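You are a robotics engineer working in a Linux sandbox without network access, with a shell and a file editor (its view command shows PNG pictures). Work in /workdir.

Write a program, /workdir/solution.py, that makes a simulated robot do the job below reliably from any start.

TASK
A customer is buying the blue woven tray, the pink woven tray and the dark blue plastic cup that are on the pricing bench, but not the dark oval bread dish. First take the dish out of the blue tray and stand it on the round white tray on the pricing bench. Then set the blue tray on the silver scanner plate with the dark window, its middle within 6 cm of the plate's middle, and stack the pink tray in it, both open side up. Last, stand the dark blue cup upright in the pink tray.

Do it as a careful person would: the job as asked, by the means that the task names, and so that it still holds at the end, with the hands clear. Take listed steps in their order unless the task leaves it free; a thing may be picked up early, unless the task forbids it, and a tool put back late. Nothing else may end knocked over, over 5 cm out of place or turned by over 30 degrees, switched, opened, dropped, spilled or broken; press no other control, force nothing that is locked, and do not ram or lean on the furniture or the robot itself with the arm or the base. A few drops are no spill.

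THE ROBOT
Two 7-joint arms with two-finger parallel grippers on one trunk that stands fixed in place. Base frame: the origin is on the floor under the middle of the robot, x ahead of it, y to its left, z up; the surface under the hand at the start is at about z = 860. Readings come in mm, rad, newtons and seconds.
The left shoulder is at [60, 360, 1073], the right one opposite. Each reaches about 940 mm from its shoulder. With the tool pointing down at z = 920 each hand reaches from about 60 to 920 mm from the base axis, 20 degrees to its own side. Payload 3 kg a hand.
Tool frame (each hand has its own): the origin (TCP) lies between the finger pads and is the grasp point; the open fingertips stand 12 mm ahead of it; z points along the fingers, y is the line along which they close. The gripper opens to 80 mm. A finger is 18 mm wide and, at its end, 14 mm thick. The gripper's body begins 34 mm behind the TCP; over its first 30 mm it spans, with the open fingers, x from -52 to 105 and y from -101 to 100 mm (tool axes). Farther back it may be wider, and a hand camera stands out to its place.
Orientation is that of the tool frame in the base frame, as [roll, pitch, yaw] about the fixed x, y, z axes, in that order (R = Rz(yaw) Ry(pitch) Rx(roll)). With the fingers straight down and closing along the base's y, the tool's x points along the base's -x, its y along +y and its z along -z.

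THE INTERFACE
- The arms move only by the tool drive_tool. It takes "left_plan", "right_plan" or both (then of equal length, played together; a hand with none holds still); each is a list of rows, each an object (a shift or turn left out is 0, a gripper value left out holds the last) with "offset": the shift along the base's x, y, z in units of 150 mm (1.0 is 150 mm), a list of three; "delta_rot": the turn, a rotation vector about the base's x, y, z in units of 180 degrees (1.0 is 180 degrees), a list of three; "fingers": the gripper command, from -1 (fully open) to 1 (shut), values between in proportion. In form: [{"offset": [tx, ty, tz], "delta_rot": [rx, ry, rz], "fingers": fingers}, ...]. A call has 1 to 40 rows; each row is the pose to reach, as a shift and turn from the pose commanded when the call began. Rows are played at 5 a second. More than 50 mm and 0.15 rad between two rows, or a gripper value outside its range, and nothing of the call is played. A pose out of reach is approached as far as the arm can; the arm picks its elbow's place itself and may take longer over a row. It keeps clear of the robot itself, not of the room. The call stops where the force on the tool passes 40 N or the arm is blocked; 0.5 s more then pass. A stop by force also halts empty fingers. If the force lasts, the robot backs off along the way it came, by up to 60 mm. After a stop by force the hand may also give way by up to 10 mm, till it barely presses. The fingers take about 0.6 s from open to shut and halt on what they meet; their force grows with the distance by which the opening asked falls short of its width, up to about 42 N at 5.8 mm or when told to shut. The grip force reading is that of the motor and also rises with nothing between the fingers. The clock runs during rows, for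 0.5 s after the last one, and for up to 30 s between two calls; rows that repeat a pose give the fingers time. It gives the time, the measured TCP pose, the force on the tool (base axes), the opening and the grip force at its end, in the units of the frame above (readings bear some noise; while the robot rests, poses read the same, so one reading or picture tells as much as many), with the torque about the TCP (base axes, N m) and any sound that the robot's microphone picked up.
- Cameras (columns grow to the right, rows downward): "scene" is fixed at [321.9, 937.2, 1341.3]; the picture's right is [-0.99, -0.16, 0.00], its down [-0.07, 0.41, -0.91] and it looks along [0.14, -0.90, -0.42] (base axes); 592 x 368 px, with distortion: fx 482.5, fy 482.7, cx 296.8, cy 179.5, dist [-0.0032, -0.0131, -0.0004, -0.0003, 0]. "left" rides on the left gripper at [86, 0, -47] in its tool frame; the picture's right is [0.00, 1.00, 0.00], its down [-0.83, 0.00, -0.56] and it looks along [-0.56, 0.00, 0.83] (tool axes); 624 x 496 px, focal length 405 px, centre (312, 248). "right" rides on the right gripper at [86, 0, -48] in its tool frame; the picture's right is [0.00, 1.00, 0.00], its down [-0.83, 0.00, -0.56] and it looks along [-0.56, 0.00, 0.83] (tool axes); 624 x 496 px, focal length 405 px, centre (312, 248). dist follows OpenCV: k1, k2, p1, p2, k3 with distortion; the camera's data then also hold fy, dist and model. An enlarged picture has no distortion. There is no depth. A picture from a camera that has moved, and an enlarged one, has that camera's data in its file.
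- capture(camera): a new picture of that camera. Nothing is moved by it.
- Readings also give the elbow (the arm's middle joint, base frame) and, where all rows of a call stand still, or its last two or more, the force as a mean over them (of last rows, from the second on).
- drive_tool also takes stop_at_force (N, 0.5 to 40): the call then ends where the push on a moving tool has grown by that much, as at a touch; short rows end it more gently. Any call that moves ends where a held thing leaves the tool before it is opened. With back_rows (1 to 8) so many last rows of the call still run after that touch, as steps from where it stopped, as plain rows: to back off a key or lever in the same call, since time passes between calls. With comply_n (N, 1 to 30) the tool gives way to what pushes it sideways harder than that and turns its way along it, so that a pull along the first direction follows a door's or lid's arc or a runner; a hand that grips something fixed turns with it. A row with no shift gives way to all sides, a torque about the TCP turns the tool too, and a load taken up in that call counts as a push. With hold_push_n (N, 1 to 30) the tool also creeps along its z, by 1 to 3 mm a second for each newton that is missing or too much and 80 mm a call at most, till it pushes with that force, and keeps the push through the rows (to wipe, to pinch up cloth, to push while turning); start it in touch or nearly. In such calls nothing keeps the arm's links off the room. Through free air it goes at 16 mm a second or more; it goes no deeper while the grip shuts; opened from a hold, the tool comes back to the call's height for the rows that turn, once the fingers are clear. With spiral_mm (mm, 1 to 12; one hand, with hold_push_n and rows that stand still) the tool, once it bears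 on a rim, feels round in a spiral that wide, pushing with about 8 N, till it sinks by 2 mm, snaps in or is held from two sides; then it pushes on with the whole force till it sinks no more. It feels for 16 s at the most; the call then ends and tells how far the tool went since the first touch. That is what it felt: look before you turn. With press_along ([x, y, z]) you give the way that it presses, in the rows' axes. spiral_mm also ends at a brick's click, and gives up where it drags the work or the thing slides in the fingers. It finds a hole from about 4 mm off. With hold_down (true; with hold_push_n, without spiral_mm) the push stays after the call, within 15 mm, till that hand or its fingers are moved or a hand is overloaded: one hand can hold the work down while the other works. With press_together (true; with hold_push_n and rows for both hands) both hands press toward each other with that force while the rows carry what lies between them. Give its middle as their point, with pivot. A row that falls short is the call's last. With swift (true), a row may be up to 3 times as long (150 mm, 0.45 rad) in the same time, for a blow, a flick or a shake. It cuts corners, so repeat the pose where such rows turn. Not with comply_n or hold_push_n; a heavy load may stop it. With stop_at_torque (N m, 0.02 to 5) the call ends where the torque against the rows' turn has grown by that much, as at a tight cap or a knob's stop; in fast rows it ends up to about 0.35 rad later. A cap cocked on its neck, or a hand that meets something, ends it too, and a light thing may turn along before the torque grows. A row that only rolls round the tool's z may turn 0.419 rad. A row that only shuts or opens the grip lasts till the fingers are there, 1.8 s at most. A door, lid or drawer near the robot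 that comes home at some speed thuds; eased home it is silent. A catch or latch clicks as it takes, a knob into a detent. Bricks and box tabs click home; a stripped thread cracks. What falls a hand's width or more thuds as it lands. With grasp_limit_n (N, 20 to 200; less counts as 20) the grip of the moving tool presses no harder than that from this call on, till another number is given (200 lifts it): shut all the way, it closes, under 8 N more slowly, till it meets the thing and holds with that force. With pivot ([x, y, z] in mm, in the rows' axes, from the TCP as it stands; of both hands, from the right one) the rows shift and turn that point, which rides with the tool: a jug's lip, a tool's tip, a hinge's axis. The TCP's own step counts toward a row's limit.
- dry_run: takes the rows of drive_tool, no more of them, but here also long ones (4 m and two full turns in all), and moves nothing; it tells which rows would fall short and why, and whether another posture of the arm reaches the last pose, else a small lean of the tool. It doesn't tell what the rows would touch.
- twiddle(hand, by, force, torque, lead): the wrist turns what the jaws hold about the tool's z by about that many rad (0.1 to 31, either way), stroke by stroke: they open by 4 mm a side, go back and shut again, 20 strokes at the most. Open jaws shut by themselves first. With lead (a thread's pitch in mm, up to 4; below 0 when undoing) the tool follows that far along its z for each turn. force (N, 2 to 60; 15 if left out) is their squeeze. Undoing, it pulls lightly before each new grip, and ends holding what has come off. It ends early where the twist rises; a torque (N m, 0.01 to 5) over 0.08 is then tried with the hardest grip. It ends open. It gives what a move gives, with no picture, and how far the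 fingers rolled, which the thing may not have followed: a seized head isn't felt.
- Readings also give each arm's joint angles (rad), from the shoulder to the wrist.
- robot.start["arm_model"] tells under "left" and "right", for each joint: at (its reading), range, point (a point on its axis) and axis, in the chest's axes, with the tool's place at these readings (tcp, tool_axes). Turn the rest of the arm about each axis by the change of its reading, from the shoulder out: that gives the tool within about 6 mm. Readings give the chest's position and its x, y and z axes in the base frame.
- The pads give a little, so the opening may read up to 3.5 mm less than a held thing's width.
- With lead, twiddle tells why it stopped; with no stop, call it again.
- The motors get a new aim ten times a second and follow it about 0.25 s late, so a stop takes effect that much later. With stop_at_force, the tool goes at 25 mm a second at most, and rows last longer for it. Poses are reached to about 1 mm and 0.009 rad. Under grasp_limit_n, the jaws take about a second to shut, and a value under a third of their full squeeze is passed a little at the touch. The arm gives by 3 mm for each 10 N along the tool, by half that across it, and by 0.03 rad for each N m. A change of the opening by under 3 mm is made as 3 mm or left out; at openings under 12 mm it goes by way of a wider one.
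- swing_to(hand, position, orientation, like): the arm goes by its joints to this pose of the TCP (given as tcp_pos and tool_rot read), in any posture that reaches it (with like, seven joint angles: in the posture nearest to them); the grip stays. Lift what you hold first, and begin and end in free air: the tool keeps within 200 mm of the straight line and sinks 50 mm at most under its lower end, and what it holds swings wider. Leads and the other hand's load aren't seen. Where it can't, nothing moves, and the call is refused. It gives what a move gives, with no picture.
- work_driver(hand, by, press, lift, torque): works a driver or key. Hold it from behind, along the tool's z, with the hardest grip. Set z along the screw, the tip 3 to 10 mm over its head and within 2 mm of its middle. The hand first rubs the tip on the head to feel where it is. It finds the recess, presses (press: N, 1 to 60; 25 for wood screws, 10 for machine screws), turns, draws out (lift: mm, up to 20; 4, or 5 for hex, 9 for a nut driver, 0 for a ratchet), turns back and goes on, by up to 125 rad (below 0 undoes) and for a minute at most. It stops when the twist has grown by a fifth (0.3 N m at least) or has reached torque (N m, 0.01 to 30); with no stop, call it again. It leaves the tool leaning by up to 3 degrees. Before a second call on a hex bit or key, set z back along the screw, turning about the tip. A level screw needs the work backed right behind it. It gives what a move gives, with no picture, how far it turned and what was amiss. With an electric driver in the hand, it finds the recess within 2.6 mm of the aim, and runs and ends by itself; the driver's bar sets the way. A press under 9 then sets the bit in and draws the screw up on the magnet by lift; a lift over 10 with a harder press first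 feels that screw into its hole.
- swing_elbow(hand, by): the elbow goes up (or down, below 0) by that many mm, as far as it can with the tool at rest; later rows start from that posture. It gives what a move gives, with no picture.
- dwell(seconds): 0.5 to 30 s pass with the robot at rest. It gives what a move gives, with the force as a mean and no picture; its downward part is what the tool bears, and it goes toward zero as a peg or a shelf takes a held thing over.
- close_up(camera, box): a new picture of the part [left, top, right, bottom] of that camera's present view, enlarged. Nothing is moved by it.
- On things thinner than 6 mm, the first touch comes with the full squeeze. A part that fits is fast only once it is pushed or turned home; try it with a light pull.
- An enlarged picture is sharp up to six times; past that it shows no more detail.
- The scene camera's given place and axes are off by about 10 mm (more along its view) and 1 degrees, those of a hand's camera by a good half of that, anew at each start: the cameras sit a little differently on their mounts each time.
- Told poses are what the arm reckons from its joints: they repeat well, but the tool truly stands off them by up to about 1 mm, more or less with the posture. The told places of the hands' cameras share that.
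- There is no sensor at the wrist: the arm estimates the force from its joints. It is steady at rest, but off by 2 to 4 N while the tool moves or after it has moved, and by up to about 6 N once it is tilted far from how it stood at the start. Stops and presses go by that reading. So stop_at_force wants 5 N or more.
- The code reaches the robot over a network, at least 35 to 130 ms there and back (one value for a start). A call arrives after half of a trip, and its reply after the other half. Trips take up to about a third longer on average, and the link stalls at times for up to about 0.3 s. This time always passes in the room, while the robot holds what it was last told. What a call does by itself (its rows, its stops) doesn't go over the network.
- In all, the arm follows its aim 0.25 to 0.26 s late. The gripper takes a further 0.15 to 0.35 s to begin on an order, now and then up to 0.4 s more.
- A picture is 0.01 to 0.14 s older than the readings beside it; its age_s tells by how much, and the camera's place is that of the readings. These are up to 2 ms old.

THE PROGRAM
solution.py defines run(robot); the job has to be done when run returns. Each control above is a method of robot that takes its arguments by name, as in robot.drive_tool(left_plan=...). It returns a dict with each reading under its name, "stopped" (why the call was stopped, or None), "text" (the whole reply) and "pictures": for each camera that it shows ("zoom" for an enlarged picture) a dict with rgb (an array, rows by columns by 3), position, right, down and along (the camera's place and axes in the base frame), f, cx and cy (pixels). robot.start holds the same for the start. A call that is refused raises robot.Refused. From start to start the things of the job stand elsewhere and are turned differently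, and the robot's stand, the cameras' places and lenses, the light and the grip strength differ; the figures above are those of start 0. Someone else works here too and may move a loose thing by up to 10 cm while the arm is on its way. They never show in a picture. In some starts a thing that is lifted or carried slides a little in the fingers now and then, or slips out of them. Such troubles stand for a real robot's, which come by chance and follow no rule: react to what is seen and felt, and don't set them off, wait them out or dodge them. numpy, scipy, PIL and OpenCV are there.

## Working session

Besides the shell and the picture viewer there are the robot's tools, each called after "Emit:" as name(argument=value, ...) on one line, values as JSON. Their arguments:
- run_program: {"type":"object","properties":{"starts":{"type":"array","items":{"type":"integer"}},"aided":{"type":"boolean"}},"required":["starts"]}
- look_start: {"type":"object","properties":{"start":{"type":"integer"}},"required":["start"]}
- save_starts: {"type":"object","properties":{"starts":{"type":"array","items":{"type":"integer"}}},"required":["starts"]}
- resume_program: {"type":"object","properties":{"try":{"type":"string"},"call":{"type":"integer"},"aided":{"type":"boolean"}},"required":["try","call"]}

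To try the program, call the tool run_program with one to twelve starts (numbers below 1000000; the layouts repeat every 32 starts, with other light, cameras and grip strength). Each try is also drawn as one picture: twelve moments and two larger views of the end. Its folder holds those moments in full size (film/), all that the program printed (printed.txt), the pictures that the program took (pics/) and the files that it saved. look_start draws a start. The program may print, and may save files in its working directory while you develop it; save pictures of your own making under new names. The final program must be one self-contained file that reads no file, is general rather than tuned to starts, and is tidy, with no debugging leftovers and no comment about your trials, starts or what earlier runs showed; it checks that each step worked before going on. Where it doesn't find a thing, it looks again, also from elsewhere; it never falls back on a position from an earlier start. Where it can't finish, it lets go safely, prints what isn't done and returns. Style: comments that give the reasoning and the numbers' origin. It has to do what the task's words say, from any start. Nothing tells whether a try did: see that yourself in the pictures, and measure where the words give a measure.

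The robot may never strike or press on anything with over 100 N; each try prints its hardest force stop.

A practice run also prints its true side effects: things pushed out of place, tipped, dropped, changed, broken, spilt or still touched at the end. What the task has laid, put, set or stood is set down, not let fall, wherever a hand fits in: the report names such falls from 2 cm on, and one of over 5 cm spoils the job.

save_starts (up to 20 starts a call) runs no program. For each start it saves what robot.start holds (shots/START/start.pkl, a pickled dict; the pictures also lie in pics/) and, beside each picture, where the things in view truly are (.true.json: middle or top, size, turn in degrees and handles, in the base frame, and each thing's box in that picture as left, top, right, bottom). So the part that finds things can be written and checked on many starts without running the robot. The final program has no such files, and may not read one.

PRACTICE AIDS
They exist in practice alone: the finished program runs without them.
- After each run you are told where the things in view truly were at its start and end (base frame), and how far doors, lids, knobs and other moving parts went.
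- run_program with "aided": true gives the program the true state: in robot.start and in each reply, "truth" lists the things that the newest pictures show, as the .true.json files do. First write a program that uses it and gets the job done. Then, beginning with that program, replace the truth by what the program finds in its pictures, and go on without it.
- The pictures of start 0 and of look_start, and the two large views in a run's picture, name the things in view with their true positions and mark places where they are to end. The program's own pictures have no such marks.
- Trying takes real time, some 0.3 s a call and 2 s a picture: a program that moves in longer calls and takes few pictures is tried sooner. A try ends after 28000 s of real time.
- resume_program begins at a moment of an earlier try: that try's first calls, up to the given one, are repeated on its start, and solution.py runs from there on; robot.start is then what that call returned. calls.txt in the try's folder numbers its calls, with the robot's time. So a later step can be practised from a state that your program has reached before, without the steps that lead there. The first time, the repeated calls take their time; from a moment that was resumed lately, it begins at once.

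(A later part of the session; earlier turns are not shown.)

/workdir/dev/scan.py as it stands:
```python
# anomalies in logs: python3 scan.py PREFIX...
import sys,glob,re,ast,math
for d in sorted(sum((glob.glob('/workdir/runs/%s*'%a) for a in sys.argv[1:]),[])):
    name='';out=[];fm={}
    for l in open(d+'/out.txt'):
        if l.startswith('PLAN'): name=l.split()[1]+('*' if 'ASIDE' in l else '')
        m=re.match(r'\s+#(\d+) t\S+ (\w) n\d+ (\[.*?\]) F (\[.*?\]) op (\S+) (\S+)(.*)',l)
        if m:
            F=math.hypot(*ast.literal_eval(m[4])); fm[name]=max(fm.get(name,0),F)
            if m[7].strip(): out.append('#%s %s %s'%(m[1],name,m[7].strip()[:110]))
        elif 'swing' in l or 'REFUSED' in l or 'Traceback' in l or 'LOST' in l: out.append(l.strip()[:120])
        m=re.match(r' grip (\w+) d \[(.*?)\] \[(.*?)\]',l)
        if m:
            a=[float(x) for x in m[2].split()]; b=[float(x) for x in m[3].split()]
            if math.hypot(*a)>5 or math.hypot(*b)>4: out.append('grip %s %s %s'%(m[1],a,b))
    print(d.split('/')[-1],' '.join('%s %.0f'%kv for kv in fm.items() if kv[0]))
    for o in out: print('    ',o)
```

```bash
cd /workdir/dev; cat p5_job.py
```

```text
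# ---------------------------------------------------------------- keeping track of the things

AREA = (200, -750, 1000, 750)   # the part of the bench that the arms can work on
VESSEL = {"dish": "round", "pink": "blue", "cup": "pink"}   # what goes into what


def convincing(fit):
    """Shadows take up to 40 % of a true outline's edges; a false one seldom finds half."""
    return fit.shown > 0.3 and fit.support > (0.6 if fit.doubt else 0.5)


class Scene:
    """Where the things are, as last seen. What is not to be found has no pose."""

    def __init__(self, plate):
        self.plate = plate
        self.poses = {}

    def sights(self, name, views):
        """The views, masked for the things that reach higher than this one and so can hide it."""
        bodies = {other: place(pose, SHAPES[other].corners) for other, pose in self.poses.items()}
        top = bodies.pop(name)[:, 2].max() if name in bodies else BENCH + SHAPES[name].height
        return [(view, view.mask([body for body in bodies.values() if body[:, 2].max() > top + 3]))
                for view in views]

    def ground(self, name, pose):
        """The height of a thing's foot if it stands at this place."""
        if name == "pink" and "blue" in self.poses and apart(pose, self.poses["blue"]) < 30:
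            return self.poses["blue"][2, 3] + NEST
        for vessel in ("pink", "blue", "round") if name in ("dish", "cup") else ():
            if vessel in self.poses and apart(pose, self.poses[vessel]) < 120:
                return floor_pose(vessel, self.poses[vessel])[2, 3]
        return PLATE_TOP if apart(pose, self.plate) < 120 else BENCH

    def standing_at(self, name, pose):
        return level_pose(*pose[:2, 3], self.ground(name, pose), yaw_of(pose))

    def cup_lying_at(self, pose):
        """The cup on its side with its middle here and its mouth along x; its cone lifts that end."""
        return self.standing_at("cup", pose) @ make_pose((-50, 0, 27.5), turn("y", 90 - SHAPES["cup"].wall))

    def fit(self, name, sights, guess, freedom, doubt=0.0):
        """A fit that counts for nothing if it lies in the bench or takes the blue tray for the pink."""
        fit = fit_outline(sights, SHAPES[name], guess, freedom)
        if (place(fit.pose, SHAPES[name].corners)[:, 2].min() < BENCH - 7
                or name == "pink" and blueness(sights, fit.pose) > 0.35):
            return replace(fit, support=0.0, points=0)
        return replace(fit, doubt=doubt)

    def check(self, name, sights, last):
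        """Fit a thing where it was last, standing or leaning as it did then."""
        fits = [self.fit(name, sights, self.standing_at(name, last), STANDING)]
        if tilt_of(last) > 1:
            fits.append(self.fit(name, sights, last, RESTING, doubt=0.05))
        return max(fits, key=lambda fit: fit.merit)

    def search(self, name, sights):
        """The best fit anywhere. It takes much to believe that a thing does not stand, for a
        tilted outline can also follow the edge of the thing's shadow."""
        guesses = standing_guesses(sights, SHAPES[name], BENCH, AREA)
        fits = [self.fit(name, sights, self.standing_at(name, guess), STANDING, doubt=0.1) for guess in guesses]
        fits += [self.fit(name, sights, guess, ANY_POSE, doubt=0.25) for guess in guesses]
        best = max(fits, key=lambda fit: fit.support * (fit.shown > 0.3))
        if tilt_of(best.pose) > 2:   # from above, a steep lean looks much like a slight one
            fits += [self.fit(name, sights, SHAPES[name].tipped(best.pose, more), ANY_POSE, doubt=0.25)
                     for more in (5, 10, 15)]
        if name == "cup":
            fits += [self.fit(name, sights, self.cup_lying_at(guess @ level_pose(0, 0, 0, yaw)), FALLEN, doubt=0.1)
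                     for guess in standing_guesses(sights, LYING_CUP, BENCH, AREA) for yaw in (0, 180)]
        return max(fits, key=lambda fit: fit.merit * convincing(fit) + fit.shown / 10)

    def update(self, views, held=None):
        """Bring the poses up to date, the tallest things first. Returns the names of those
        that are neither seen nor hidden at their last place."""
        doubtful, stacked = set(), self.is_done("pink")
        for name in ("cup", "dish", "pink", "blue", "round"):
            if name == held:
                continue
            sights, last = self.sights(name, views), self.poses.get(name)
            fit = None if last is None else self.check(name, sights, last)
            if fit and fit.shown < 0.2 and not (name == "blue" and stacked and not self.is_done("pink")):
                continue   # out of sight: no news
            if not fit or fit.support < 0.8:
                other = self.search(name, sights)
                if convincing(other) and not (fit and fit.shown > 0.3 and fit.merit > other.merit):
                    fit = other
            if fit and convincing(fit):
                self.poses[name] = fit.pose if last is None else turned_like(fit.pose, last, SHAPES[name].period)
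            elif name == "blue" and stacked and "pink" in self.poses:
                # Not to be seen, so it is still under the pink tray, wherever that was pushed.
                self.poses[name] = self.standing_at(name, self.poses["pink"])
            elif not fit or fit.shown > 0.3:
                doubtful.add(name)
                if fit and fit.support < 0.4:
                    del self.poses[name]
        return doubtful

    def shift_from(self, name, pose):
        """How far any part of a thing now is from where it was at that pose."""
        if name not in self.poses:
            return np.inf
        corners = SHAPES[name].corners
        return np.linalg.norm(place(pose, corners) - place(self.poses[name], corners), axis=1).max()

    def follow_grip(self, plan, tool, views):
        """The tool's pose in the held thing's frame, or None if the thing is not seen in the fingers.

        Things sag and swing (rad) in the pinch and slide down (mm); mostly a little, at times far."""
        sights, pinch = self.sights(plan.name, views), tool[:3, 3]
        expected = tool @ np.linalg.inv(plan.held)
        for sags, swings, slides in (((0, 0.07, -0.07), (0, 0.07, -0.07), (0,)),
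                                     ((0, 0.2, -0.2), np.linspace(-0.7, 0.7, 9), (0, 12, 24))):
            guesses = [nudged(expected, np.r_[0, 0, -slide, sag * tool[:3, 0] + swing * tool[:3, 1]], pinch)
                       for sag, swing, slide in itertools.product(sags, swings, slides)]
            fits = [fit_outline(sights, SHAPES[plan.name], guess, IN_GRIP, pivot=pinch) for guess in guesses]
            best = max(fits, key=lambda fit: fit.points * (1.15 if fit is fits[0] else 1))
            if best.support > 0.7:
                break
        held = np.linalg.inv(best.pose) @ tool
        held[2, 3] = max(held[2, 3], SHAPES[plan.name].pinch[1])   # nothing slides upward
        self.poses[plan.name] = tool @ np.linalg.inv(held)
        return held if best.support > 0.55 else None

    def is_done(self, name):
        if name not in self.poses or VESSEL.get(name, name) not in self.poses:
            return False
        pose, below = self.poses[name], self.poses[VESSEL[name]] if name in VESSEL else self.plate
        x, y, z = np.abs(place(np.linalg.inv(below), pose[:3, 3]))
        in_place = {
            "dish": np.hypot(x, y) < 57,   # its foot (43 mm aside) is on the round tray's floor (100 mm)
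            "blue": np.hypot(x, y) < 57,   # the task's 60 mm, less what vision may be off
            "pink": np.hypot(x, y) < 15 and abs(wrap(yaw_of(pose) - yaw_of(below), 180)) < 6,
            "cup": x < 120 and y < 80,     # on the tray's floor
        }[name]
        return in_place and z < NEST + 10 and tilt_of(pose) < 5


# ---------------------------------------------------------------- the job

STEPS = {
    "dish": "stand the bread dish on the round white tray",
    "blue": "set the blue tray on the scanner plate",
    "pink": "stack the pink tray in the blue one",
    "cup": "stand the cup in the pink tray",
}
TOUCH = 15.0    # N: well over the force reading's drift of 6 N, far under anything that harms
LANDING = 25.0  # N: that, and what it takes for a wall to turn in the pinch as its thing lands
ROUNDS = 16     # four moves do the job; the rest is for putting aside and for setbacks


class Setback(Exception):
    """Something did not go as planned; a new survey decides how to go on."""


def overview(hand, middle):
    """From 600 mm up a picture spans 920 mm, so the two hands cover the counter between them.

    The hand is not sent further out than 440 mm, where the arm is nearly straight at this height."""
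    eye = np.array([min(middle[0] - 320, 440), middle[1] + 100 + 300 * SIDE[hand], 1460])
    return looking_at(eye, (middle[0] - 140, eye[1], BENCH), 0)


def watching(hand, point, busy=()):
    """Looking at a point from the hand's own side, 330 mm clear of the places where the other is busy."""
    side = SIDE[hand]
    y = side * (max(side * spot[1] for spot in (point, *busy)) + 330)
    return looking_at(np.array([np.clip(point[0] - 150, 330, 500), np.clip(y, -600, 500), 1420]), point, -50 * side)


def lookout(plan):
    """Where the free hand waits and watches the goal."""
    return watching(OTHER[plan.hand], plan.goal[:3, 3], [plan.pick[:3, 3]])


class Job:
    def __init__(self, robot):
        self.arms = Arms(robot)
        self.scene = None
        self.failed = []      # picks that have ended in a setback since the last good move
        self.to_redo = set()   # things to be set down anew, even if they are in place
        self.trail = []       # the way that the held thing has come

    # ---- looking

    def look_from(self, poses):
        if not self.arms.move_both({hand: [pose] for hand, pose in poses.items()}, opening=80):
            for hand, pose in poses.items():   # one arm's trouble has halted both
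                if not self.arms.move(hand, [pose], opening=80):
                    self.arms.reset_posture(hand)
                    self.arms.move(hand, [pose], opening=80)
        return [self.arms.look(hand) for hand in poses]

    def find_window(self):
        """The plate's window, sought in front of the robot and then further round."""
        for middle in ((760, -100), (850, 100), (850, -250), (620, 0)):
            views = self.look_from({hand: overview(hand, middle) for hand in HANDS})
            fit = fit_window(views, AREA)
            if fit.shown > 0.6 and fit.support > 0.7:
                return level_pose(*fit.pose[:2, 3], PLATE_TOP, wrap(yaw_of(fit.pose), 180))
        raise Setback("the scanner plate is not to be seen")

    def calibrate_camera(self, hand, window, asides):
        """Show a camera the window from afar and from two bearings; returns the plate's pose.

        The window is seen off the picture's middle, which tells the camera's roll from its own turn."""
        middle, views = window[:3, 3], []
        for aside, askance in zip(asides, (-110, 110)):
            bearing = heading(middle - SHOULDER[hand]) + aside * SIDE[hand]
            point = middle + askance * SIDE[hand] * direction(bearing + 90)
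            poses = [looking_at(middle - back * direction(bearing) + 330 * UP, point, bearing)
                     for back in range(230, 430, 20)]
            views += self.look_from({hand: next((p for p in poses if within_reach(hand, p)), poses[-1])})
        views += self.look_from({hand: overview(hand, middle)})
        self.arms.mount[hand], plate = calibrate(views, window)
        return plate

    def calibrate_cameras(self):
        """The plate's pose. Each camera finds it to about 1.5 mm; if they differ by more than
        twice that, one was misled, and both look again from other bearings."""
        window = self.find_window()
        for asides in ((-35, 25), (-20, 35)):
            found = [self.calibrate_camera(hand, window, asides) for hand in HANDS]
            if apart(*found) < 4:
                break
        return blend(*found, 0.5)

    def survey(self):
        """Find all things afresh, looking again from elsewhere while one is missing."""
        scene, middle = self.scene, self.scene.plate[:3, 3]
        views = self.look_from({hand: overview(hand, middle) for hand in HANDS})
        for hand in filter(self.arms.is_wound_up, HANDS):
            self.arms.reset_posture(hand)
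            self.arms.move(hand, [overview(hand, middle)])
        for offset in ((-150, 0), (-250, 400), (0, 300), None):
            if len(scene.poses) < len(SHAPES):
                scene.update(views)   # what stands in what is known only after a first pass
            doubtful = scene.update(views)
            if not (doubtful and offset):
                break
            views += self.look_from({hand: watching(hand, middle + (offset[0], offset[1] * SIDE[hand], 0))
                                     for hand in HANDS})
        scene.poses = {name: pose for name, pose in scene.poses.items() if name not in doubtful}

    def look_round(self, held=None):
        views = [self.arms.look(hand) for hand in HANDS]
        grip = held and self.scene.follow_grip(held, self.arms.measured(held.hand), views)
        if held and grip is None:
            raise Setback(f"the {SHAPES[held.name].label} is not where the fingers should hold it")
        self.scene.update(views, held=held and held.name)
        return grip

    # ---- one move of one thing

    def choose(self, name):
        """The best plan for a step that the arm can follow. Picks like ones that failed cost more."""
        for needed in (name, VESSEL.get(name, name)):
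            if needed not in self.scene.poses:
                raise Setback(f"the {SHAPES[needed].label} is not to be seen")

        def cost(option):
            pick = option[2].pick
            return option[0] + 1.5 * sum(apart(pick, old) < 40 and np.linalg.norm(rotation_between(pick, old)) < 0.8
                                         for old in self.failed)

        for choices in (direct_choices, halfway_choices):
            for _, planner, plan in sorted(choices(name, self.scene.plate, self.scene.poses), key=cost):
                route, hover = planner.route(plan, planner.pose), backed_off(plan.pick)
                if route and self.arms.can_follow(plan.hand, lookout(plan), [
                        in_air(plan.hand, hover), hover, plan.pick, *route[:-1:len(route) // 20 + 1], route[-1], plan.put]):
                    return plan, planner.target
        raise Setback(f"no clear grip on the {SHAPES[name].label} is in reach")

    def pick_up(self, plan):
        """Go in along the fingers, pinch and lift. Anything may be moved meanwhile, so look twice:
        from above all things, and with the fingertips 10 mm over the rim."""
        arms, scene, hand, name = self.arms, self.scene, plan.hand, plan.name
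        label, planned = SHAPES[name].label, dict(scene.poses)
        hover = backed_off(plan.pick)
        if not (arms.move_both({hand: [in_air(hand, hover)], OTHER[hand]: [lookout(plan)]})
                and arms.move(hand, [hover], opening=plan.grip.opening)):
            raise Setback(f"the hand was stopped on its way to the {label}")
        for distance in (SHAPES[name].height - SHAPES[name].pinch[1] + 24, 0):
            self.look_round()
            for other, pose in planned.items():
                # Two sightings of a thing at rest agree within 12 mm. Where setbacks go on, they do
                # not, and the closer look has to count.
                if scene.shift_from(other, pose) > 12 * (1 + len(self.failed)):
                    raise Setback(f"the {SHAPES[other].label} is no longer where it was")
            pick = scene.poses[name] @ np.linalg.inv(planned[name]) @ plan.pick
            if not arms.move(hand, [backed_off(pick, distance)], GENTLE, stop_at_force=TOUCH):
                raise Setback(f"the fingers met something at the {label}")
        arms.set_fingers(hand, 0, grasp_limit_n=plan.grip.force)
        if not arms.holds(hand):
            raise Setback(f"the fingers missed the {label}")
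        self.trail = [pick]
        drawn = backed_off(scene.poses[name] @ plan.held, plan.grip.draw)
        self.move_held(plan, [drawn] * (plan.grip.draw > 0) + [shifted(drawn, plan.grip.lift * UP)], SLOW)

    def move_held(self, plan, keys, pace, may_end_short=0.0, **options):
        arms, label = self.arms, SHAPES[plan.name].label
        arms.move(plan.hand, keys, pace, **options)
        if not arms.holds(plan.hand):
            raise Setback(f"the {label} slipped out of the fingers")
        left = [np.linalg.norm(key[:3, 3] - arms.aim[plan.hand][:3, 3]) for key in keys]
        self.trail += keys[:np.argmin(left) + 1]
        if left[-1] > may_end_short + 5:
            raise Setback(f"the {label} was held up on its way")

    def carry(self, plan, route):
        """Follow a route in stages of 80 mm; False as soon as the opening tells that the thing has
        slid or sagged, for a tray that hangs from its lip would sweep the bench."""
        width = self.arms.opening(plan.hand)
        for stage in range(0, len(route), 4):
            self.arms.raise_elbow(plan.hand)
            self.move_held(plan, route[stage:stage + 4], GENTLE)
            if abs(self.arms.opening(plan.hand) - width) > 0.8:
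                return False
        return True

    def bring(self, plan, target):
        """Carry the held thing over its goal, looking again at both after every long way."""
        scene, name = self.scene, plan.name
        for _ in range(8):
            known = dict(scene.poses)
            plan = replace(plan, cost=0, pick=self.arms.aim[plan.hand], held=self.look_round(plan))
            if name != "cup" and plan.held[2, 3] > SHAPES[name].pinch[1] + 7:
                raise Setback(f"the {SHAPES[name].label} has slid down and hangs from its lip")
            if VESSEL.get(name, name) not in scene.poses and not target.aside:
                raise Setback(f"the {SHAPES[VESSEL[name]].label} is no longer where it was")
            poses = {**known, **scene.poses}
            target = replace(target, goals=[(0, plan.goal)]) if target.aside else target_for(name, scene.plate, poses)
            planner = Planner(scene.plate, poses, name, target)
            plan = planner.with_ending(plan, SPARE / 2) or planner.with_ending(plan, 0)
            route = plan and planner.route(plan, poses[name])
            if not route:
                break
            if self.carry(plan, route) and apart(plan.goal, poses[name]) <= NEAR:
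                return plan
        raise Setback(f"there is no clear way for the {SHAPES[name].label}")

    def set_down(self, plan):
        level = plan.goal @ plan.held
        # Stay level for as long as the gripper's low corner allows: it rises 1.7 mm a degree of roll.
        roll = np.degrees(np.linalg.norm(rotation_between(level, plan.put)))
        low = shifted(level, (plan.put[2, 3] - level[2, 3] + 1.7 * roll + PRESS) * UP)
        # A thing that has slid down in the pinch lands early, and after a stop the hand yields 10 mm.
        self.move_held(plan, [low, plan.put], SLOW, may_end_short=20, stop_at_force=LANDING)
        self.let_go(plan, level)
        self.scene.poses[plan.name] = plan.goal

    def put_back(self, plan):
        """Return the held thing the way it came. If that fails, or if it hangs from its lip (over
        4 mm thick) and would be dragged far, lower it onto what is under it."""
        arms, scene, hand, name = self.arms, self.scene, plan.hand, plan.name
        rest, to_thing = self.trail[0], np.linalg.inv(plan.held)
        dragged = name != "cup" and arms.opening(hand) > 4 and len(self.trail) > 14
        if dragged or not arms.move(hand, [arms.aim[hand]] + self.trail[:0:-1], GENTLE):
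            room = Room(scene.plate, {other: pose for other, pose in scene.poses.items() if other != name})
            rest = shifted(arms.aim[hand], room.rise(place(arms.aim[hand] @ to_thing, SHAPES[name].skin)) * UP)
        if arms.holds(hand):
            arms.move(hand, [rest], SLOW, stop_at_force=LANDING)
        scene.poses[name] = rest @ to_thing

    def let_go(self, plan, along):
        """Open and leave along the wall, so that the rim cannot catch on the outer pad."""
        arms, hand = self.arms, plan.hand
        arms.set_fingers(hand, plan.grip.opening)
        arms.move(hand, [shifted(arms.aim[hand], -BACK_OFF * along[:3, 2])], GENTLE)
        arms.move(hand, [in_air(hand, arms.aim[hand])])

    def move_thing(self, plan, target):
        try:
            self.pick_up(plan)
            self.set_down(self.bring(plan, target))
        except (Setback, self.arms.robot.Refused):
            self.failed.append(plan.pick)
            self.to_redo.add(plan.name)
            if self.arms.holds(plan.hand):
                self.put_back(plan)
            self.let_go(plan, self.arms.aim[plan.hand])
            raise
        self.failed.clear()

    # ---- the whole

    def to_do(self):
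        """The steps not seen to be done. What fell into its place is set down again properly,
        except for the pink tray, which no finger can take out of the blue one."""
        return [name for name in STEPS
                if not (self.scene and self.scene.is_done(name)) or name in self.to_redo - {"pink"}]

    def work(self):
        self.scene = Scene(self.calibrate_cameras())
        self.survey()
        idle = 0    # rounds on end in which there was nothing to try
        for _ in range(ROUNDS):
            if not self.to_do() or idle == 3:
                return
            name, idle = self.to_do()[0], idle + 1
            self.to_redo.discard(name)
            try:
                choice = self.choose(name)
                idle = 0
                self.move_thing(*choice)
            except (Setback, self.arms.robot.Refused) as setback:
                print(f"Setback: {setback}.")
            if idle == 2 and name in ("blue", "pink"):
                # What was set down before may have been pushed so that it leaves the hand no room.
                self.to_redo.add("dish" if name == "blue" else "blue")
            self.survey()


def run(robot):
    job = Job(robot)
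    try:
        job.work()
    except (Setback, robot.Refused) as reason:
        print(f"Stopped: {reason}.")
    for name in job.to_do():
        print(f"Not done: {STEPS[name]}.")
    if not job.to_do():
        print("All done.")
```

```bash
cd /workdir/dev; cat ../runs/024_start221/out.txt | cut -c1-260 | tail -120; cat t19.py; cat devlog.py
```

```text
  #42 t52.4 r n3 [422.2, -126.4, 964.1] F [3.9, -0.9, -3.2] op 3.0 37.0 
 final goal (361.2 -127.8 863.0 y90.1 t0.0) put (421.6 -126.5 920.0 y-90.0 t150.5)
  #43 t55.1 r n6 [422.3, -126.4, 922.2] F [1.5, 0.4, 4.3] op 3.0 37.3 
  #44 t57.1 r n3 [422.2, -126.4, 922.4] F [2.1, 1.4, -1.0] op 44.4 0.0 
  #45 t58.5 r n4 [455.7, -126.9, 980.8] F [1.7, 0.2, -0.6] op 44.4 0.0 
  #46 t60.2 r n5 [455.9, -127.0, 1119.9] F [4.1, 0.0, -0.7] op 44.4 0.1 
 see#49 round 383,-128,860 y0 t0 [0.72 1.00] | blue 500,-460,860 y0 t0 [0.90 0.98] | pink 500,251,860 y89 t0 [1.00 1.00] | dish 361,-127,863 y90 t0 [1.00 0.74] | cup 293,334,860 y0 t0 [1.00 1.00]
    true dish 362,-127,863 y90 t0
PLAN blue right c3.4 pick (500.3 -588.3 908.5 y-179.8 t154.0) goal (674.4 -165.3 862.0 y-74.9 t0.0) put (550.8 -198.7 908.5 y105.1 t164.0) 
  #51 t73.0 r n10 [500.4, -619.2, 1119.3] F [-0.6, 0.1, -1.9] op 79.9 0.1 
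  #52 t74.6 r n5 [500.4, -619.4, 970.7] F [1.6, -0.3, -0.8] op 44.0 0.1 
 see#54 round 382,-128,860 y0 t0 [0.71 1.00] | blue 499,-460,860 y0 t0 [0.68 1.00] | pink 498,251,860 y89 t0 [0.33 1.00] | dish 360,-129,863 y90 t0 [1.00 0.94]
    true 
  #55 t77.1 r n3 [500.0, -604.0, 940.3] F [2.2, -0.4, 1.1] op 44.0 0.1 
 see#57 round 383,-128,860 y0 t0 [0.71 1.00] | blue 499,-460,860 y0 t0 [0.65 0.99] | pink 498,251,860 y89 t0 [0.33 1.00] | dish 360,-129,863 y90 t0 [1.00 0.94]
    true 
  #58 t79.7 r n3 [499.1, -588.0, 908.1] F [1.8, 0.0, -0.8] op 44.0 0.1 
  #59 t81.5 r n3 [499.1, -587.9, 908.3] F [3.2, 0.3, 0.5] op 1.9 37.3 
  #60 t82.9 r n4 [498.8, -588.3, 938.3] F [1.0, -0.8, -3.4] op 1.9 37.0 
 grip blue d [0.2 1.  0.5] [-1.1 -0.1  0.1] centre [ 498.7 -461.8  917.4] y0.1 t1.3 sup 0.97
 see#62 round 382,-128,860 y0 t0 [0.70 1.00] | pink 498,251,860 y89 t0 [0.33 1.00] | dish 360,-129,863 y90 t0 [1.00 0.94]
    true tray 499,-461,883 y0 t1
  #63 t86.1 r n6 [486.7, -554.4, 1017.3] F [0.4, 2.2, -2.7] op 1.9 36.9 
  #64 t87.7 r n5 [473.3, -505.2, 1049.6] F [0.6, 0.9, -2.5] op 1.9 37.0 
  #65 t89.4 r n5 [464.5, -455.1, 1049.5] F [1.5, -1.1, -2.7] op 1.9 37.2 
  #66 t91.3 r n5 [463.5, -406.4, 1042.6] F [2.1, 0.3, -0.4] op 1.9 36.8 
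  #67 t93.0 r n5 [469.7, -358.3, 1035.8] F [2.3, -1.6, -4.1] op 1.9 36.3 
  #68 t94.6 r n5 [484.1, -311.1, 1035.3] F [1.9, 0.0, -3.5] op 1.9 36.6 
  #69 t96.2 r n5 [507.1, -265.3, 1033.1] F [1.7, -0.7, -1.2] op 1.9 37.1 
  #70 t97.8 r n5 [535.8, -220.2, 1030.1] F [0.0, 0.3, 0.6] op 1.9 36.9 
  #71 t99.1 r n3 [551.9, -197.8, 1025.2] F [0.9, 0.2, -1.8] op 1.9 36.9 
 grip blue d [0.4 0.5 0.3] [-0.4  0.3 -0.1] centre [ 673.9 -165.5 1006.1] y-74.9 t0.5 sup 0.94
 see#73 round 383,-129,860 y0 t0 [0.57 1.00] | pink 498,251,860 y89 t0 [0.33 1.00] | dish 360,-130,863 y90 t0 [1.00 0.94]
    true tray 675,-165,976 y-75 t0
  #74 swing right [-0.344, -0.223, 0.703, 2.569, 0.33, 0.284, 1.393] None
  #75 t102.7 r n4 [552.5, -197.7, 980.7] F [0.8, 0.5, -1.3] op 1.9 36.9 
 final goal (674.4 -165.3 862.0 y-74.9 t0.0) put (552.3 -197.6 908.5 y105.2 t164.0)
  #76 t106.5 r n11 [551.8, -197.5, 910.4] F [-2.6, 0.3, 3.3] op 4.1 37.5 
  #77 t108.8 r n3 [552.1, -197.6, 910.4] F [1.0, 0.8, 1.3] op 43.7 0.1 
  #78 t110.2 r n4 [520.8, -205.6, 970.2] F [0.0, 0.8, -0.4] op 43.7 0.0 
  #79 t111.8 r n5 [520.9, -206.4, 1120.2] F [0.5, 1.7, -0.9] op 43.7 0.1 
 see#82 round 383,-128,860 y0 t0 [0.71 1.00] | blue 673,-165,862 y-75 t0 [0.77 1.00] | pink 500,250,860 y89 t0 [1.00 1.00] | dish 361,-128,863 y90 t0 [1.00 0.73] | cup 294,334,860 y0 t0 [1.00 1.00]
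    true tray 674,-165,862 y-75 t0
PLAN pink left c1.8 pick (628.2 248.0 908.5 y-91.1 t154.0) goal (673.3 -164.9 867.0 y-74.6 t0.0) put (549.9 -198.9 942.5 y105.4 t160.0) 
  #84 t119.5 l n13 [659.2, 247.4, 1119.7] F [-0.2, -1.5, -2.0] op 79.9 0.0 
  #85 t121.1 l n5 [658.4, 247.2, 970.7] F [1.3, -1.5, 0.8] op 44.0 0.1 
 see#87 round 382,-129,860 y0 t0 [0.74 0.98] | blue 672,-165,862 y-75 t0 [1.00 1.00] | pink 499,251,860 y89 t0 [0.62 0.96] | dish 361,-128,863 y90 t0 [1.00 0.71] | cup 292,334,860 y0 t0 [0.31 1.00]
    true cup 960,360,860 y-23 t0 | cup 965,475,860 y-139 t0
  #88 t123.9 l n3 [642.8, 247.4, 941.5] F [0.9, -2.2, -0.4] op 44.0 0.0 
 see#90 round 382,-129,860 y0 t0 [0.74 0.99] | blue 672,-165,862 y-75 t0 [1.00 1.00] | pink 499,251,860 y89 t0 [0.62 0.95] | dish 361,-128,863 y90 t0 [1.00 0.71] | cup 292,334,860 y0 t0 [0.31 1.00]
    true 
  #91 t126.8 l n3 [627.0, 248.6, 908.6] F [-0.5, -1.6, -0.7] op 44.0 0.1 
  #92 t128.6 l n3 [627.1, 248.6, 908.7] F [0.0, -1.5, -1.0] op 1.9 36.8 
  #93 t130.0 l n4 [627.0, 248.1, 938.8] F [2.0, -0.5, -3.5] op 1.9 37.3 
 grip pink d [ 0.4 -0.7 -0.4] [-1.1  0.5  0.2] centre [498.6 250.9 918.6] y89.0 t1.1 sup 1.00
 see#95 round 382,-129,860 y0 t0 [0.74 0.98] | blue 672,-165,862 y-75 t0 [1.00 1.00] | dish 361,-128,863 y90 t0 [1.00 0.71] | cup 292,335,860 y0 t0 [0.31 1.00]
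    true tray 500,250,886 y269 t1
  #96 t132.8 l n6 [635.2, 207.2, 983.7] F [-0.2, -2.9, -1.7] op 1.9 37.0 
  #97 t134.4 l n5 [640.7, 153.4, 1008.3] F [-0.3, -2.5, -3.1] op 1.9 36.9 
  #98 t136.1 l n5 [641.9, 100.7, 1013.1] F [0.2, -1.4, -3.7] op 1.9 36.8 
  #99 t137.8 l n5 [637.3, 51.1, 1015.3] F [-1.0, -1.1, -2.6] op 1.9 36.5 
  #100 t140.2 l n5 [629.2, 6.5, 1016.6] F [0.5, 0.7, -4.8] op 1.9 37.0 
  #101 t141.8 l n5 [618.9, -35.2, 1020.3] F [-1.6, -0.1, -2.0] op 1.9 36.8 
  #102 t143.7 l n5 [606.8, -72.1, 1028.6] F [-0.5, 0.8, -3.5] op 1.9 37.0 
  #103 t145.3 l n5 [593.4, -103.7, 1041.2] F [-1.2, 1.1, -2.2] op 1.9 37.0 
  #104 t146.9 l n5 [578.9, -129.3, 1045.6] F [-2.0, 0.6, -3.0] op 1.9 37.3 
  #105 t148.5 l n5 [566.3, -151.5, 1045.3] F [-2.4, 1.7, -2.5] op 1.9 37.0 
  #106 t150.3 l n5 [556.1, -168.1, 1045.3] F [-0.7, -0.1, -2.8] op 1.9 37.0 
  #107 t152.6 l n5 [549.7, -181.0, 1044.6] F [-1.0, 2.2, -4.1] op 1.9 36.9 
  #108 t154.2 l n5 [545.3, -189.2, 1044.7] F [-1.3, 0.8, -3.0] op 1.9 36.9 
  #109 t156.0 l n5 [546.2, -196.1, 1045.3] F [1.4, 1.8, -2.1] op 1.9 37.0 
  #110 t157.2 l n3 [547.8, -198.4, 1045.1] F [-0.5, 0.6, -2.8] op 1.9 37.0 
 grip pink d [-1.   2.3  1.1] [-0.1 -0.9 -0.1] centre [ 669.  -163.6 1026.5] y-74.4 t0.7 sup 0.96
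 see#112 round 382,-129,860 y0 t0 [0.49 0.96] | blue 674,-165,862 y-75 t0 [0.38 1.00] | dish 360,-124,863 y89 t0 [0.39 0.62]
    true tray 670,-164,994 y105 t0
  #113 t159.5 l n5 [552.1, -198.4, 986.4] F [0.3, 1.2, -1.7] op 1.9 37.5 
 final goal (673.7 -164.5 867.0 y-74.7 t0.0) put (552.1 -198.5 942.6 y105.1 t160.0)
  #114 t162.1 l n7 [552.2, -197.5, 942.5] F [0.2, 0.6, -2.2] op 1.9 36.9 
  #115 t163.7 l n3 [552.2, -198.3, 943.1] F [1.9, -0.6, 0.4] op 44.0 0.1 
  #116 t165.2 l n4 [521.3, -206.2, 1005.2] F [1.4, -0.4, 0.7] op 44.0 0.1 
  #117 t166.6 l n4 [520.9, -206.4, 1120.4] F [0.7, -1.1, 0.5] op 44.0 0.1 
 see#120 round 383,-128,860 y0 t0 [0.72 1.00] | pink 669,-165,867 y-75 t0 [0.78 1.00] | dish 361,-127,863 y90 t0 [1.00 0.79] | cup 294,334,860 y0 t0 [1.00 1.00]
    true tray 671,-166,862 y-75 t0 | tray 670,-166,866 y105 t0
PLAN cup right c2.4 pick (287.8 301.4 934.0 y-10.0 t174.5) goal (669.5 -165.5 871.0 y-14.9 t0.0) put (655.4 -195.7 943.0 y-24.9 t174.5) 
  #122 t176.9 r n24 [287.3, 294.8, 1120.0] F [1.9, 1.4, 1.0] op 79.9 0.0 
  #123 t178.3 r n4 [287.1, 295.1, 1002.9] F [1.4, -0.2, -0.8] op 44.0 0.1 
 see#125 round 382,-129,860 y0 t0 [0.62 0.78] | pink 669,-167,867 y-75 t0 [1.00 0.94] | dish 361,-129,863 y90 t0 [0.86 0.81] | cup 296,334,860 y0 t0 [0.90 0.99]
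    true 
  #126 t180.4 r n2 [289.6, 296.4, 982.8] F [4.0, -0.6, 0.2] op 44.0 0.0 
 see#128 round 382,-129,860 y0 t0 [0.62 0.78] | pink 669,-167,867 y-75 t0 [1.00 0.94] | dish 361,-130,863 y90 t0 [0.86 0.82] | cup 296,334,860 y0 t0 [0.88 1.00]
    true 
  #129 t183.7 r n3 [290.0, 301.6, 933.5] F [2.6, 0.4, -0.4] op 44.0 0.1 
  #130 t185.6 r n3 [289.9, 301.6, 933.6] F [3.1, 0.4, 0.1] op 3.7 36.8 
  #131 t187.0 r n4 [290.2, 301.2, 963.7] F [2.2, -0.3, 1.6] op 3.0 36.8 
 grip cup d [-2.8  0.5 -0.8] [ 1.6 -4.6  0.4] centre [300.7 333.  938. ] y-0.0 t4.8 sup 0.79
 see#133 round 382,-129,860 y0 t0 [0.62 0.78] | pink 669,-167,867 y-75 t0 [1.00 0.93] | dish 361,-130,863 y90 t0 [0.85 0.81]
    true cup 296,336,860 y68 t1
  #134 t189.6 r n6 [330.6, 251.1, 978.5] F [2.7, -0.4, 0.7] op 3.0 37.1 
  #135 t191.2 r n5 [377.1, 188.4, 978.2] F [2.6, 1.7, 0.6] op 3.0 37.2 
  #136 t192.8 r n5 [424.5, 125.6, 978.4] F [3.0, 1.4, -1.3] op 3.0 37.1 
  #137 t194.4 r n5 [470.8, 63.2, 978.1] F [3.4, -0.7, 0.6] op 3.0 36.8 
  #138 t196.6 r n7 [517.4, 1.4, 1046.0] F [2.4, 0.9, 0.1] op 3.0 37.1 
  #139 t198.0 r n5 [564.7, -60.8, 1046.7] F [2.6, 0.4, -1.5] op 0.0 26.9 stopped in row 5 (right hand): the held thing left the tool; the commanded pose is now the measured one
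  #140 t199.6 r n3 [564.8, -61.0, 1046.5] F [2.7, -0.1, 0.2] op 44.0 0.0 
  #141 t201.0 r n4 [570.2, -69.7, 1115.9] F [3.9, -0.3, 0.9] op 44.0 0.0 
  #142 t202.1 r n2 [570.0, -69.8, 1119.7] F [2.9, -0.5, -0.2] op 44.0 0.1 
PRINT Setback: the dark blue cup slipped out of the fingers.
 see#145 round 383,-128,860 y0 t0 [0.72 1.00] | pink 669,-166,867 y-75 t0 [0.78 1.00] | dish 361,-127,863 y90 t0 [1.00 0.79] | cup 721,-60,898 y24 t86 [0.46 1.00]
    true cup 719,-59,848 y-162 t86
PRINT Setback: no clear grip on the dark blue cup is in reach.
 see#148 round 383,-128,860 y0 t0 [0.72 1.00] | pink 669,-165,867 y-75 t0 [0.78 1.00] | dish 361,-127,863 y90 t0 [1.00 0.80] | cup 721,-61,898 y25 t86 [0.47 1.00]
    true 
PRINT Setback: no clear grip on the dark blue cup is in reach.
 see#151 round 383,-128,860 y0 t0 [0.72 1.00] | pink 669,-165,867 y-75 t0 [0.77 1.00] | dish 361,-127,863 y90 t0 [1.00 0.81] | cup 721,-61,898 y25 t86 [0.47 1.00]
    true 
PRINT Setback: no clear grip on the dark blue cup is in reach.
 see#154 round 383,-128,860 y0 t0 [0.72 1.00] | pink 669,-165,867 y-75 t0 [0.77 1.00] | dish 361,-127,863 y90 t0 [1.00 0.80] | cup 721,-61,898 y25 t86 [0.47 1.00]
    true 
PRINT Not done: stand the cup in the pink tray.
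cpu 20.812442974
# why no plan: python3 t19.py run n name
__name__='x'
exec(open('/workdir/dev/off.py').read())
S=[r for r in load(sys.argv[1]) if 'update' in r and r['n']<=int(sys.argv[2])][-1]; name=sys.argv[3]
poses,plate=S['after'],S['plate']
print({k:P(v) for k,v in poses.items()})
pl=Planner(plate,poses,name,target_for(name,plate,poses)); print('loaded',pl.loaded,'goals',len(pl.goals))
for o,p in poses.items():
    if o!=name: print(o,pl.shape.bears(pl.pose,place(p,SHAPES[o].skin)))
pl.loaded=False
for p in pl.plans()[:6]: print(p.hand,'%.1f'%p.cost,P(p.pick),P(p.put),bool(pl.route(p,pl.pose)))
print(len(direct_choices(name,plate,poses)),len(halfway_choices(name,plate,poses)))


# ======== dev logging
import builtins, pickle, traceback, time as _time
np.set_printoptions(precision=1, suppress=True, linewidth=200)
def log(*a): builtins.print(*a, file=open("out.txt", "a"))
def print(*a): log("PRINT", *a); builtins.print(*a)
def P(T): return "(%.1f %.1f %.1f y%.1f t%.1f)" % (*T[:3, 3], yaw_of(T), tilt_of(T))
SHOTS = []; TRUTH = {}; SPY = []
def _truth(x):
    for t in x.get("truth") or []:
        n = {"bread dish": "dish", "round tray": "round", "plastic cup": "cup", "woven tray": "tray"}.get(t["name"])
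        if not n or t["centre"][1] > 720: continue
        v = (*t["centre"], t["foot_top_z"][0], t["yaw"] + (90 if n == "tray" else 0), t["tilt"])
        TRUTH.setdefault(n, {})[v] = None
class Spy:
    def __init__(s, r): s.r = r; s.start = r.start; s.Refused = r.Refused; s.n = 0; s.last = r.start; SPY.append(s)
    def __getattr__(s, k):
        f = getattr(s.r, k)
        def g(**kw):
            s.n += 1
            try: x = f(**kw)
            except Exception as e:
                log("  REFUSED", k, e); raise
            if k == "dry_run":
                if "short" in x["text"]: log("  #%d dry" % s.n, x["text"][:170])
            elif k == "capture":
                _truth(x); SHOTS.append(dict(n=s.n, cam=kw["camera"], pic=x["pictures"][kw["camera"]], truth=x.get("truth"), read={a: b for a, b in s.last.items() if a not in ("pictures", "text", "truth")}))
            else:
                s.last = x
                if k in ("swing_to", "swing_elbow"): log("  #%d swing" % s.n, kw["hand"], x[kw["hand"] + "_joint angles"], x["stopped"])
                for h in HANDS:
                    if h + "_plan" in kw and (x[h + "_tcp_pos"][2] < 1130 or x["stopped"] or "short" in x["text"]):
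                        log("  #%d t%.1f %s n%d" % (s.n, x["time_s"], h[0], len(kw[h + "_plan"])), x[h + "_tcp_pos"], "F", x[h + "_contact_force"], "op", x[h + "_opening"], x[h + "_gripper_force"], (x["stopped"] or "")[:110], *[l[:150] for l in x["text"].split("\n") if "sound" in l or "heard" in l or "short" in l])
            return x
        return g
def _wrap(cls, name, after):
    f = getattr(cls, name)
    def g(self, *a, **k):
        pre = dict(poses=dict(self.poses), plate=self.plate) if cls is Scene else None
        r = f(self, *a, **k); after(self, r, a, k, pre); return r
    setattr(cls, name, g)
_LAST = {}
def _refined(self, r, a, k, pre): _LAST[tuple(r.pose[:3, 3].round(4))] = r
def _updated(self, r, a, k, pre):
    SHOTS.append(dict(update=[v.told for v in a[0]], held=k.get("held"), before=pre["poses"], after=dict(self.poses), plate=self.plate, mount=dict(JOB[0].arms.mount), n=SPY[0].n))
    def one(n):
        if n not in self.poses: return n + " LOST"
        if n in r: return n + " DOUBT"
        if pre["poses"].get(n) is self.poses[n]: return ""
        f = _LAST.get(tuple(self.poses[n][:3, 3].round(4))) or Fit(None, -1, -1, 0); c = place(self.poses[n], UP * SHAPES[n].height / 2)
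        s = "%s %.0f,%.0f,%.0f y%.0f t%.0f [%.2f %.2f]" % (n, *c[:2], self.poses[n][2, 3], yaw_of(self.poses[n]), tilt_of(self.poses[n]), f.shown, f.support)
        return s
    log(" see#%d" % SPY[0].n, " | ".join(filter(None, map(one, SHAPES))))
    if TRUTH: log("    true", " | ".join("%s %.0f,%.0f,%.0f y%.0f t%.0f" % (n, v[0], v[1], v[3], v[4], v[5]) for n in TRUTH for v in TRUTH[n] if (n, v) not in _LAST)); _LAST.update({(n, v): 1 for n in TRUTH for v in TRUTH[n]}); TRUTH.clear()
def _gripped(self, r, a, k, pre):
    if r is None: log(" GRIP LOST"); r = np.linalg.inv(self.poses[a[0].name]) @ a[1]
    d = np.linalg.inv(a[0].held) @ r; T = self.poses[a[0].name]
    SHOTS.append(dict(grip=[v.told for v in a[2]], name=a[0].name, held=a[0].held, tool=a[1], before=pre["poses"], found=r, plate=self.plate, mount=dict(JOB[0].arms.mount), n=SPY[0].n))
    log(" grip", a[0].name, "d", d[:3, 3], np.degrees(Rotation.from_matrix(d[:3, :3]).as_rotvec()), "centre", place(T, UP * SHAPES[a[0].name].height / 2), "y%.1f t%.1f" % (yaw_of(T), tilt_of(T)), "sup %.2f" % fit_outline(self.sights(a[0].name, a[2]), SHAPES[a[0].name], T, IN_GRIP * 1e-3).support)
_wrap(Scene, "fit", _refined); _wrap(Scene, "update", _updated); _wrap(Scene, "follow_grip", _gripped)
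JOB = []
_wrap(Job, "__init__", lambda s, r, a, k, p: JOB.append(s))
_wrap(Job, "calibrate_cameras", lambda s, r, a, k, p: log("plate", P(r), {h: (m[:3], np.degrees(m[3:]) * 10) for h, m in s.arms.mount.items()}))
_wrap(Job, "choose", lambda s, r, a, k, p: log("PLAN", r[0].name, r[0].hand, "c%.1f" % r[0].cost, "pick", P(r[0].pick), "goal", P(r[0].goal), "put", P(r[0].put), "ASIDE" * r[1].aside))
_wrap(Job, "bring", lambda s, r, a, k, p: log(" final goal", P(r.goal), "put", P(r.put)))
_run = run
def run(robot):
    t = _time.process_time()
    try: _run(Spy(robot))
    except Exception:
        log(traceback.format_exc()); builtins.print("CRASH")
    finally:
        log("cpu", _time.process_time() - t); pickle.dump(SHOTS, open("shots.pkl", "wb"))
```

```bash
cd /workdir/dev; python scan.py 024; ls ../runs/024_start221
```

```text
024_start203 dish 6 blue 5 pink 4 cup 5
024_start212 dish 5 blue 6 pink 3 cup 5
024_start213 dish 4 blue 5 pink 4 cup 5
     #100 swing left [-0.74, -0.073, 0.747, 2.176, 0.611, 0.897, -3.07] None
     #102 swing left [-0.681, -0.112, 0.806, 2.239, 0.641, 0.756, -2.868] None
     #104 swing left [-0.705, -0.101, 0.965, 2.276, 0.606, 0.595, -2.601] None
     #106 swing left [-0.686, -0.017, 1.072, 2.285, 0.347, 0.436, -2.169] None
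024_start214 dish 8 blue 5 pink 7 cup 7
024_start215 dish 9 blue 12 pink 3 cup 4
     grip blue [0.3, -1.1, -2.5] [5.4, -0.8, 0.2]
     #79 blue right hand out of reach, approached as far as the arm can: row 1 (row 1: the arm can't take that pose from thi
     #101 swing left [-0.799, -0.073, 0.75, 2.271, 0.67, 0.806, -3.089] None
     #103 swing left [-0.719, -0.222, 0.836, 2.41, 0.784, 0.63, -2.77] None
     #105 swing left [-0.592, -0.264, 0.906, 2.475, 0.675, 0.433, -2.255] None
     #107 swing left [-0.426, -0.18, 0.864, 2.452, 0.059, 0.347, -1.349] None
     #109 swing left [-0.576, -0.105, 1.075, 2.358, -0.211, 0.398, -0.998] None
     #138 cup stopped in row 5 (left hand): the held thing left the tool; the commanded pose is now the measured one
     #158 swing left [-0.202, -0.543, 0.295, 2.889, 0.346, 0.787, -0.019] None
024_start216 dish 3 blue 4 pink 3 cup 3
024_start217 dish 7 blue 5 pink 5 cup 4
024_start218 dish 8 blue 7 pink 4 cup 3
     #96 swing left [1.695, -0.185, -2.044, 2.457, 0.469, 0.286, -2.73] None
     #97 pink stopped in row 6 (left hand): the held thing left the tool; the commanded pose is now the measured one
     #104 swing left [0.147, -0.426, 0.152, 2.323, 0.063, 1.237, 0.262] None
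     #120 swing left [0.792, -0.141, -0.972, 2.538, 0.269, 0.262, -2.248] None
     #122 swing left [0.583, -0.23, -0.641, 2.538, -0.051, 0.332, -1.796] None
     #163 swing left [0.026, -0.358, -0.517, 2.719, -0.115, 0.728, -2.993] None
024_start219 dish 5 blue 8 pink 5 cup 6
     #74 swing right [-0.414, -0.014, 0.721, 2.356, -0.208, 0.333, 1.934] None
     #96 swing left [1.318, -0.108, -1.239, 2.691, 0.202, 0.049, -2.026] None
024_start220 dish 7 pink* 6 blue 4 pink 4 cup 4
     #121 swing left [2.15, -0.295, -2.334, 2.185, 0.314, 0.836, -3.503] None
     #123 swing left [2.039, -0.072, -2.194, 2.215, 0.517, 0.941, -3.447] None
     #143 swing left [0.571, -0.084, -0.026, 1.847, -0.002, 1.377, 0.546] None
024_start221 dish 7 blue 5 pink 5 cup 4
     #74 swing right [-0.344, -0.223, 0.703, 2.569, 0.33, 0.284, 1.393] None
     grip cup [-2.8, 0.5, -0.8] [1.6, -4.6, 0.4]
     #139 cup stopped in row 5 (right hand): the held thing left the tool; the commanded pose is now the measured one
024_start30 dish 5 blue 4 pink 4 cup 3
     #96 swing left [0.593, -0.278, -0.698, 2.826, 0.522, 0.197, -2.74] None
calls.txt
film
film.png
out.txt
pics
printed.txt
shots.pkl
solution.py
```

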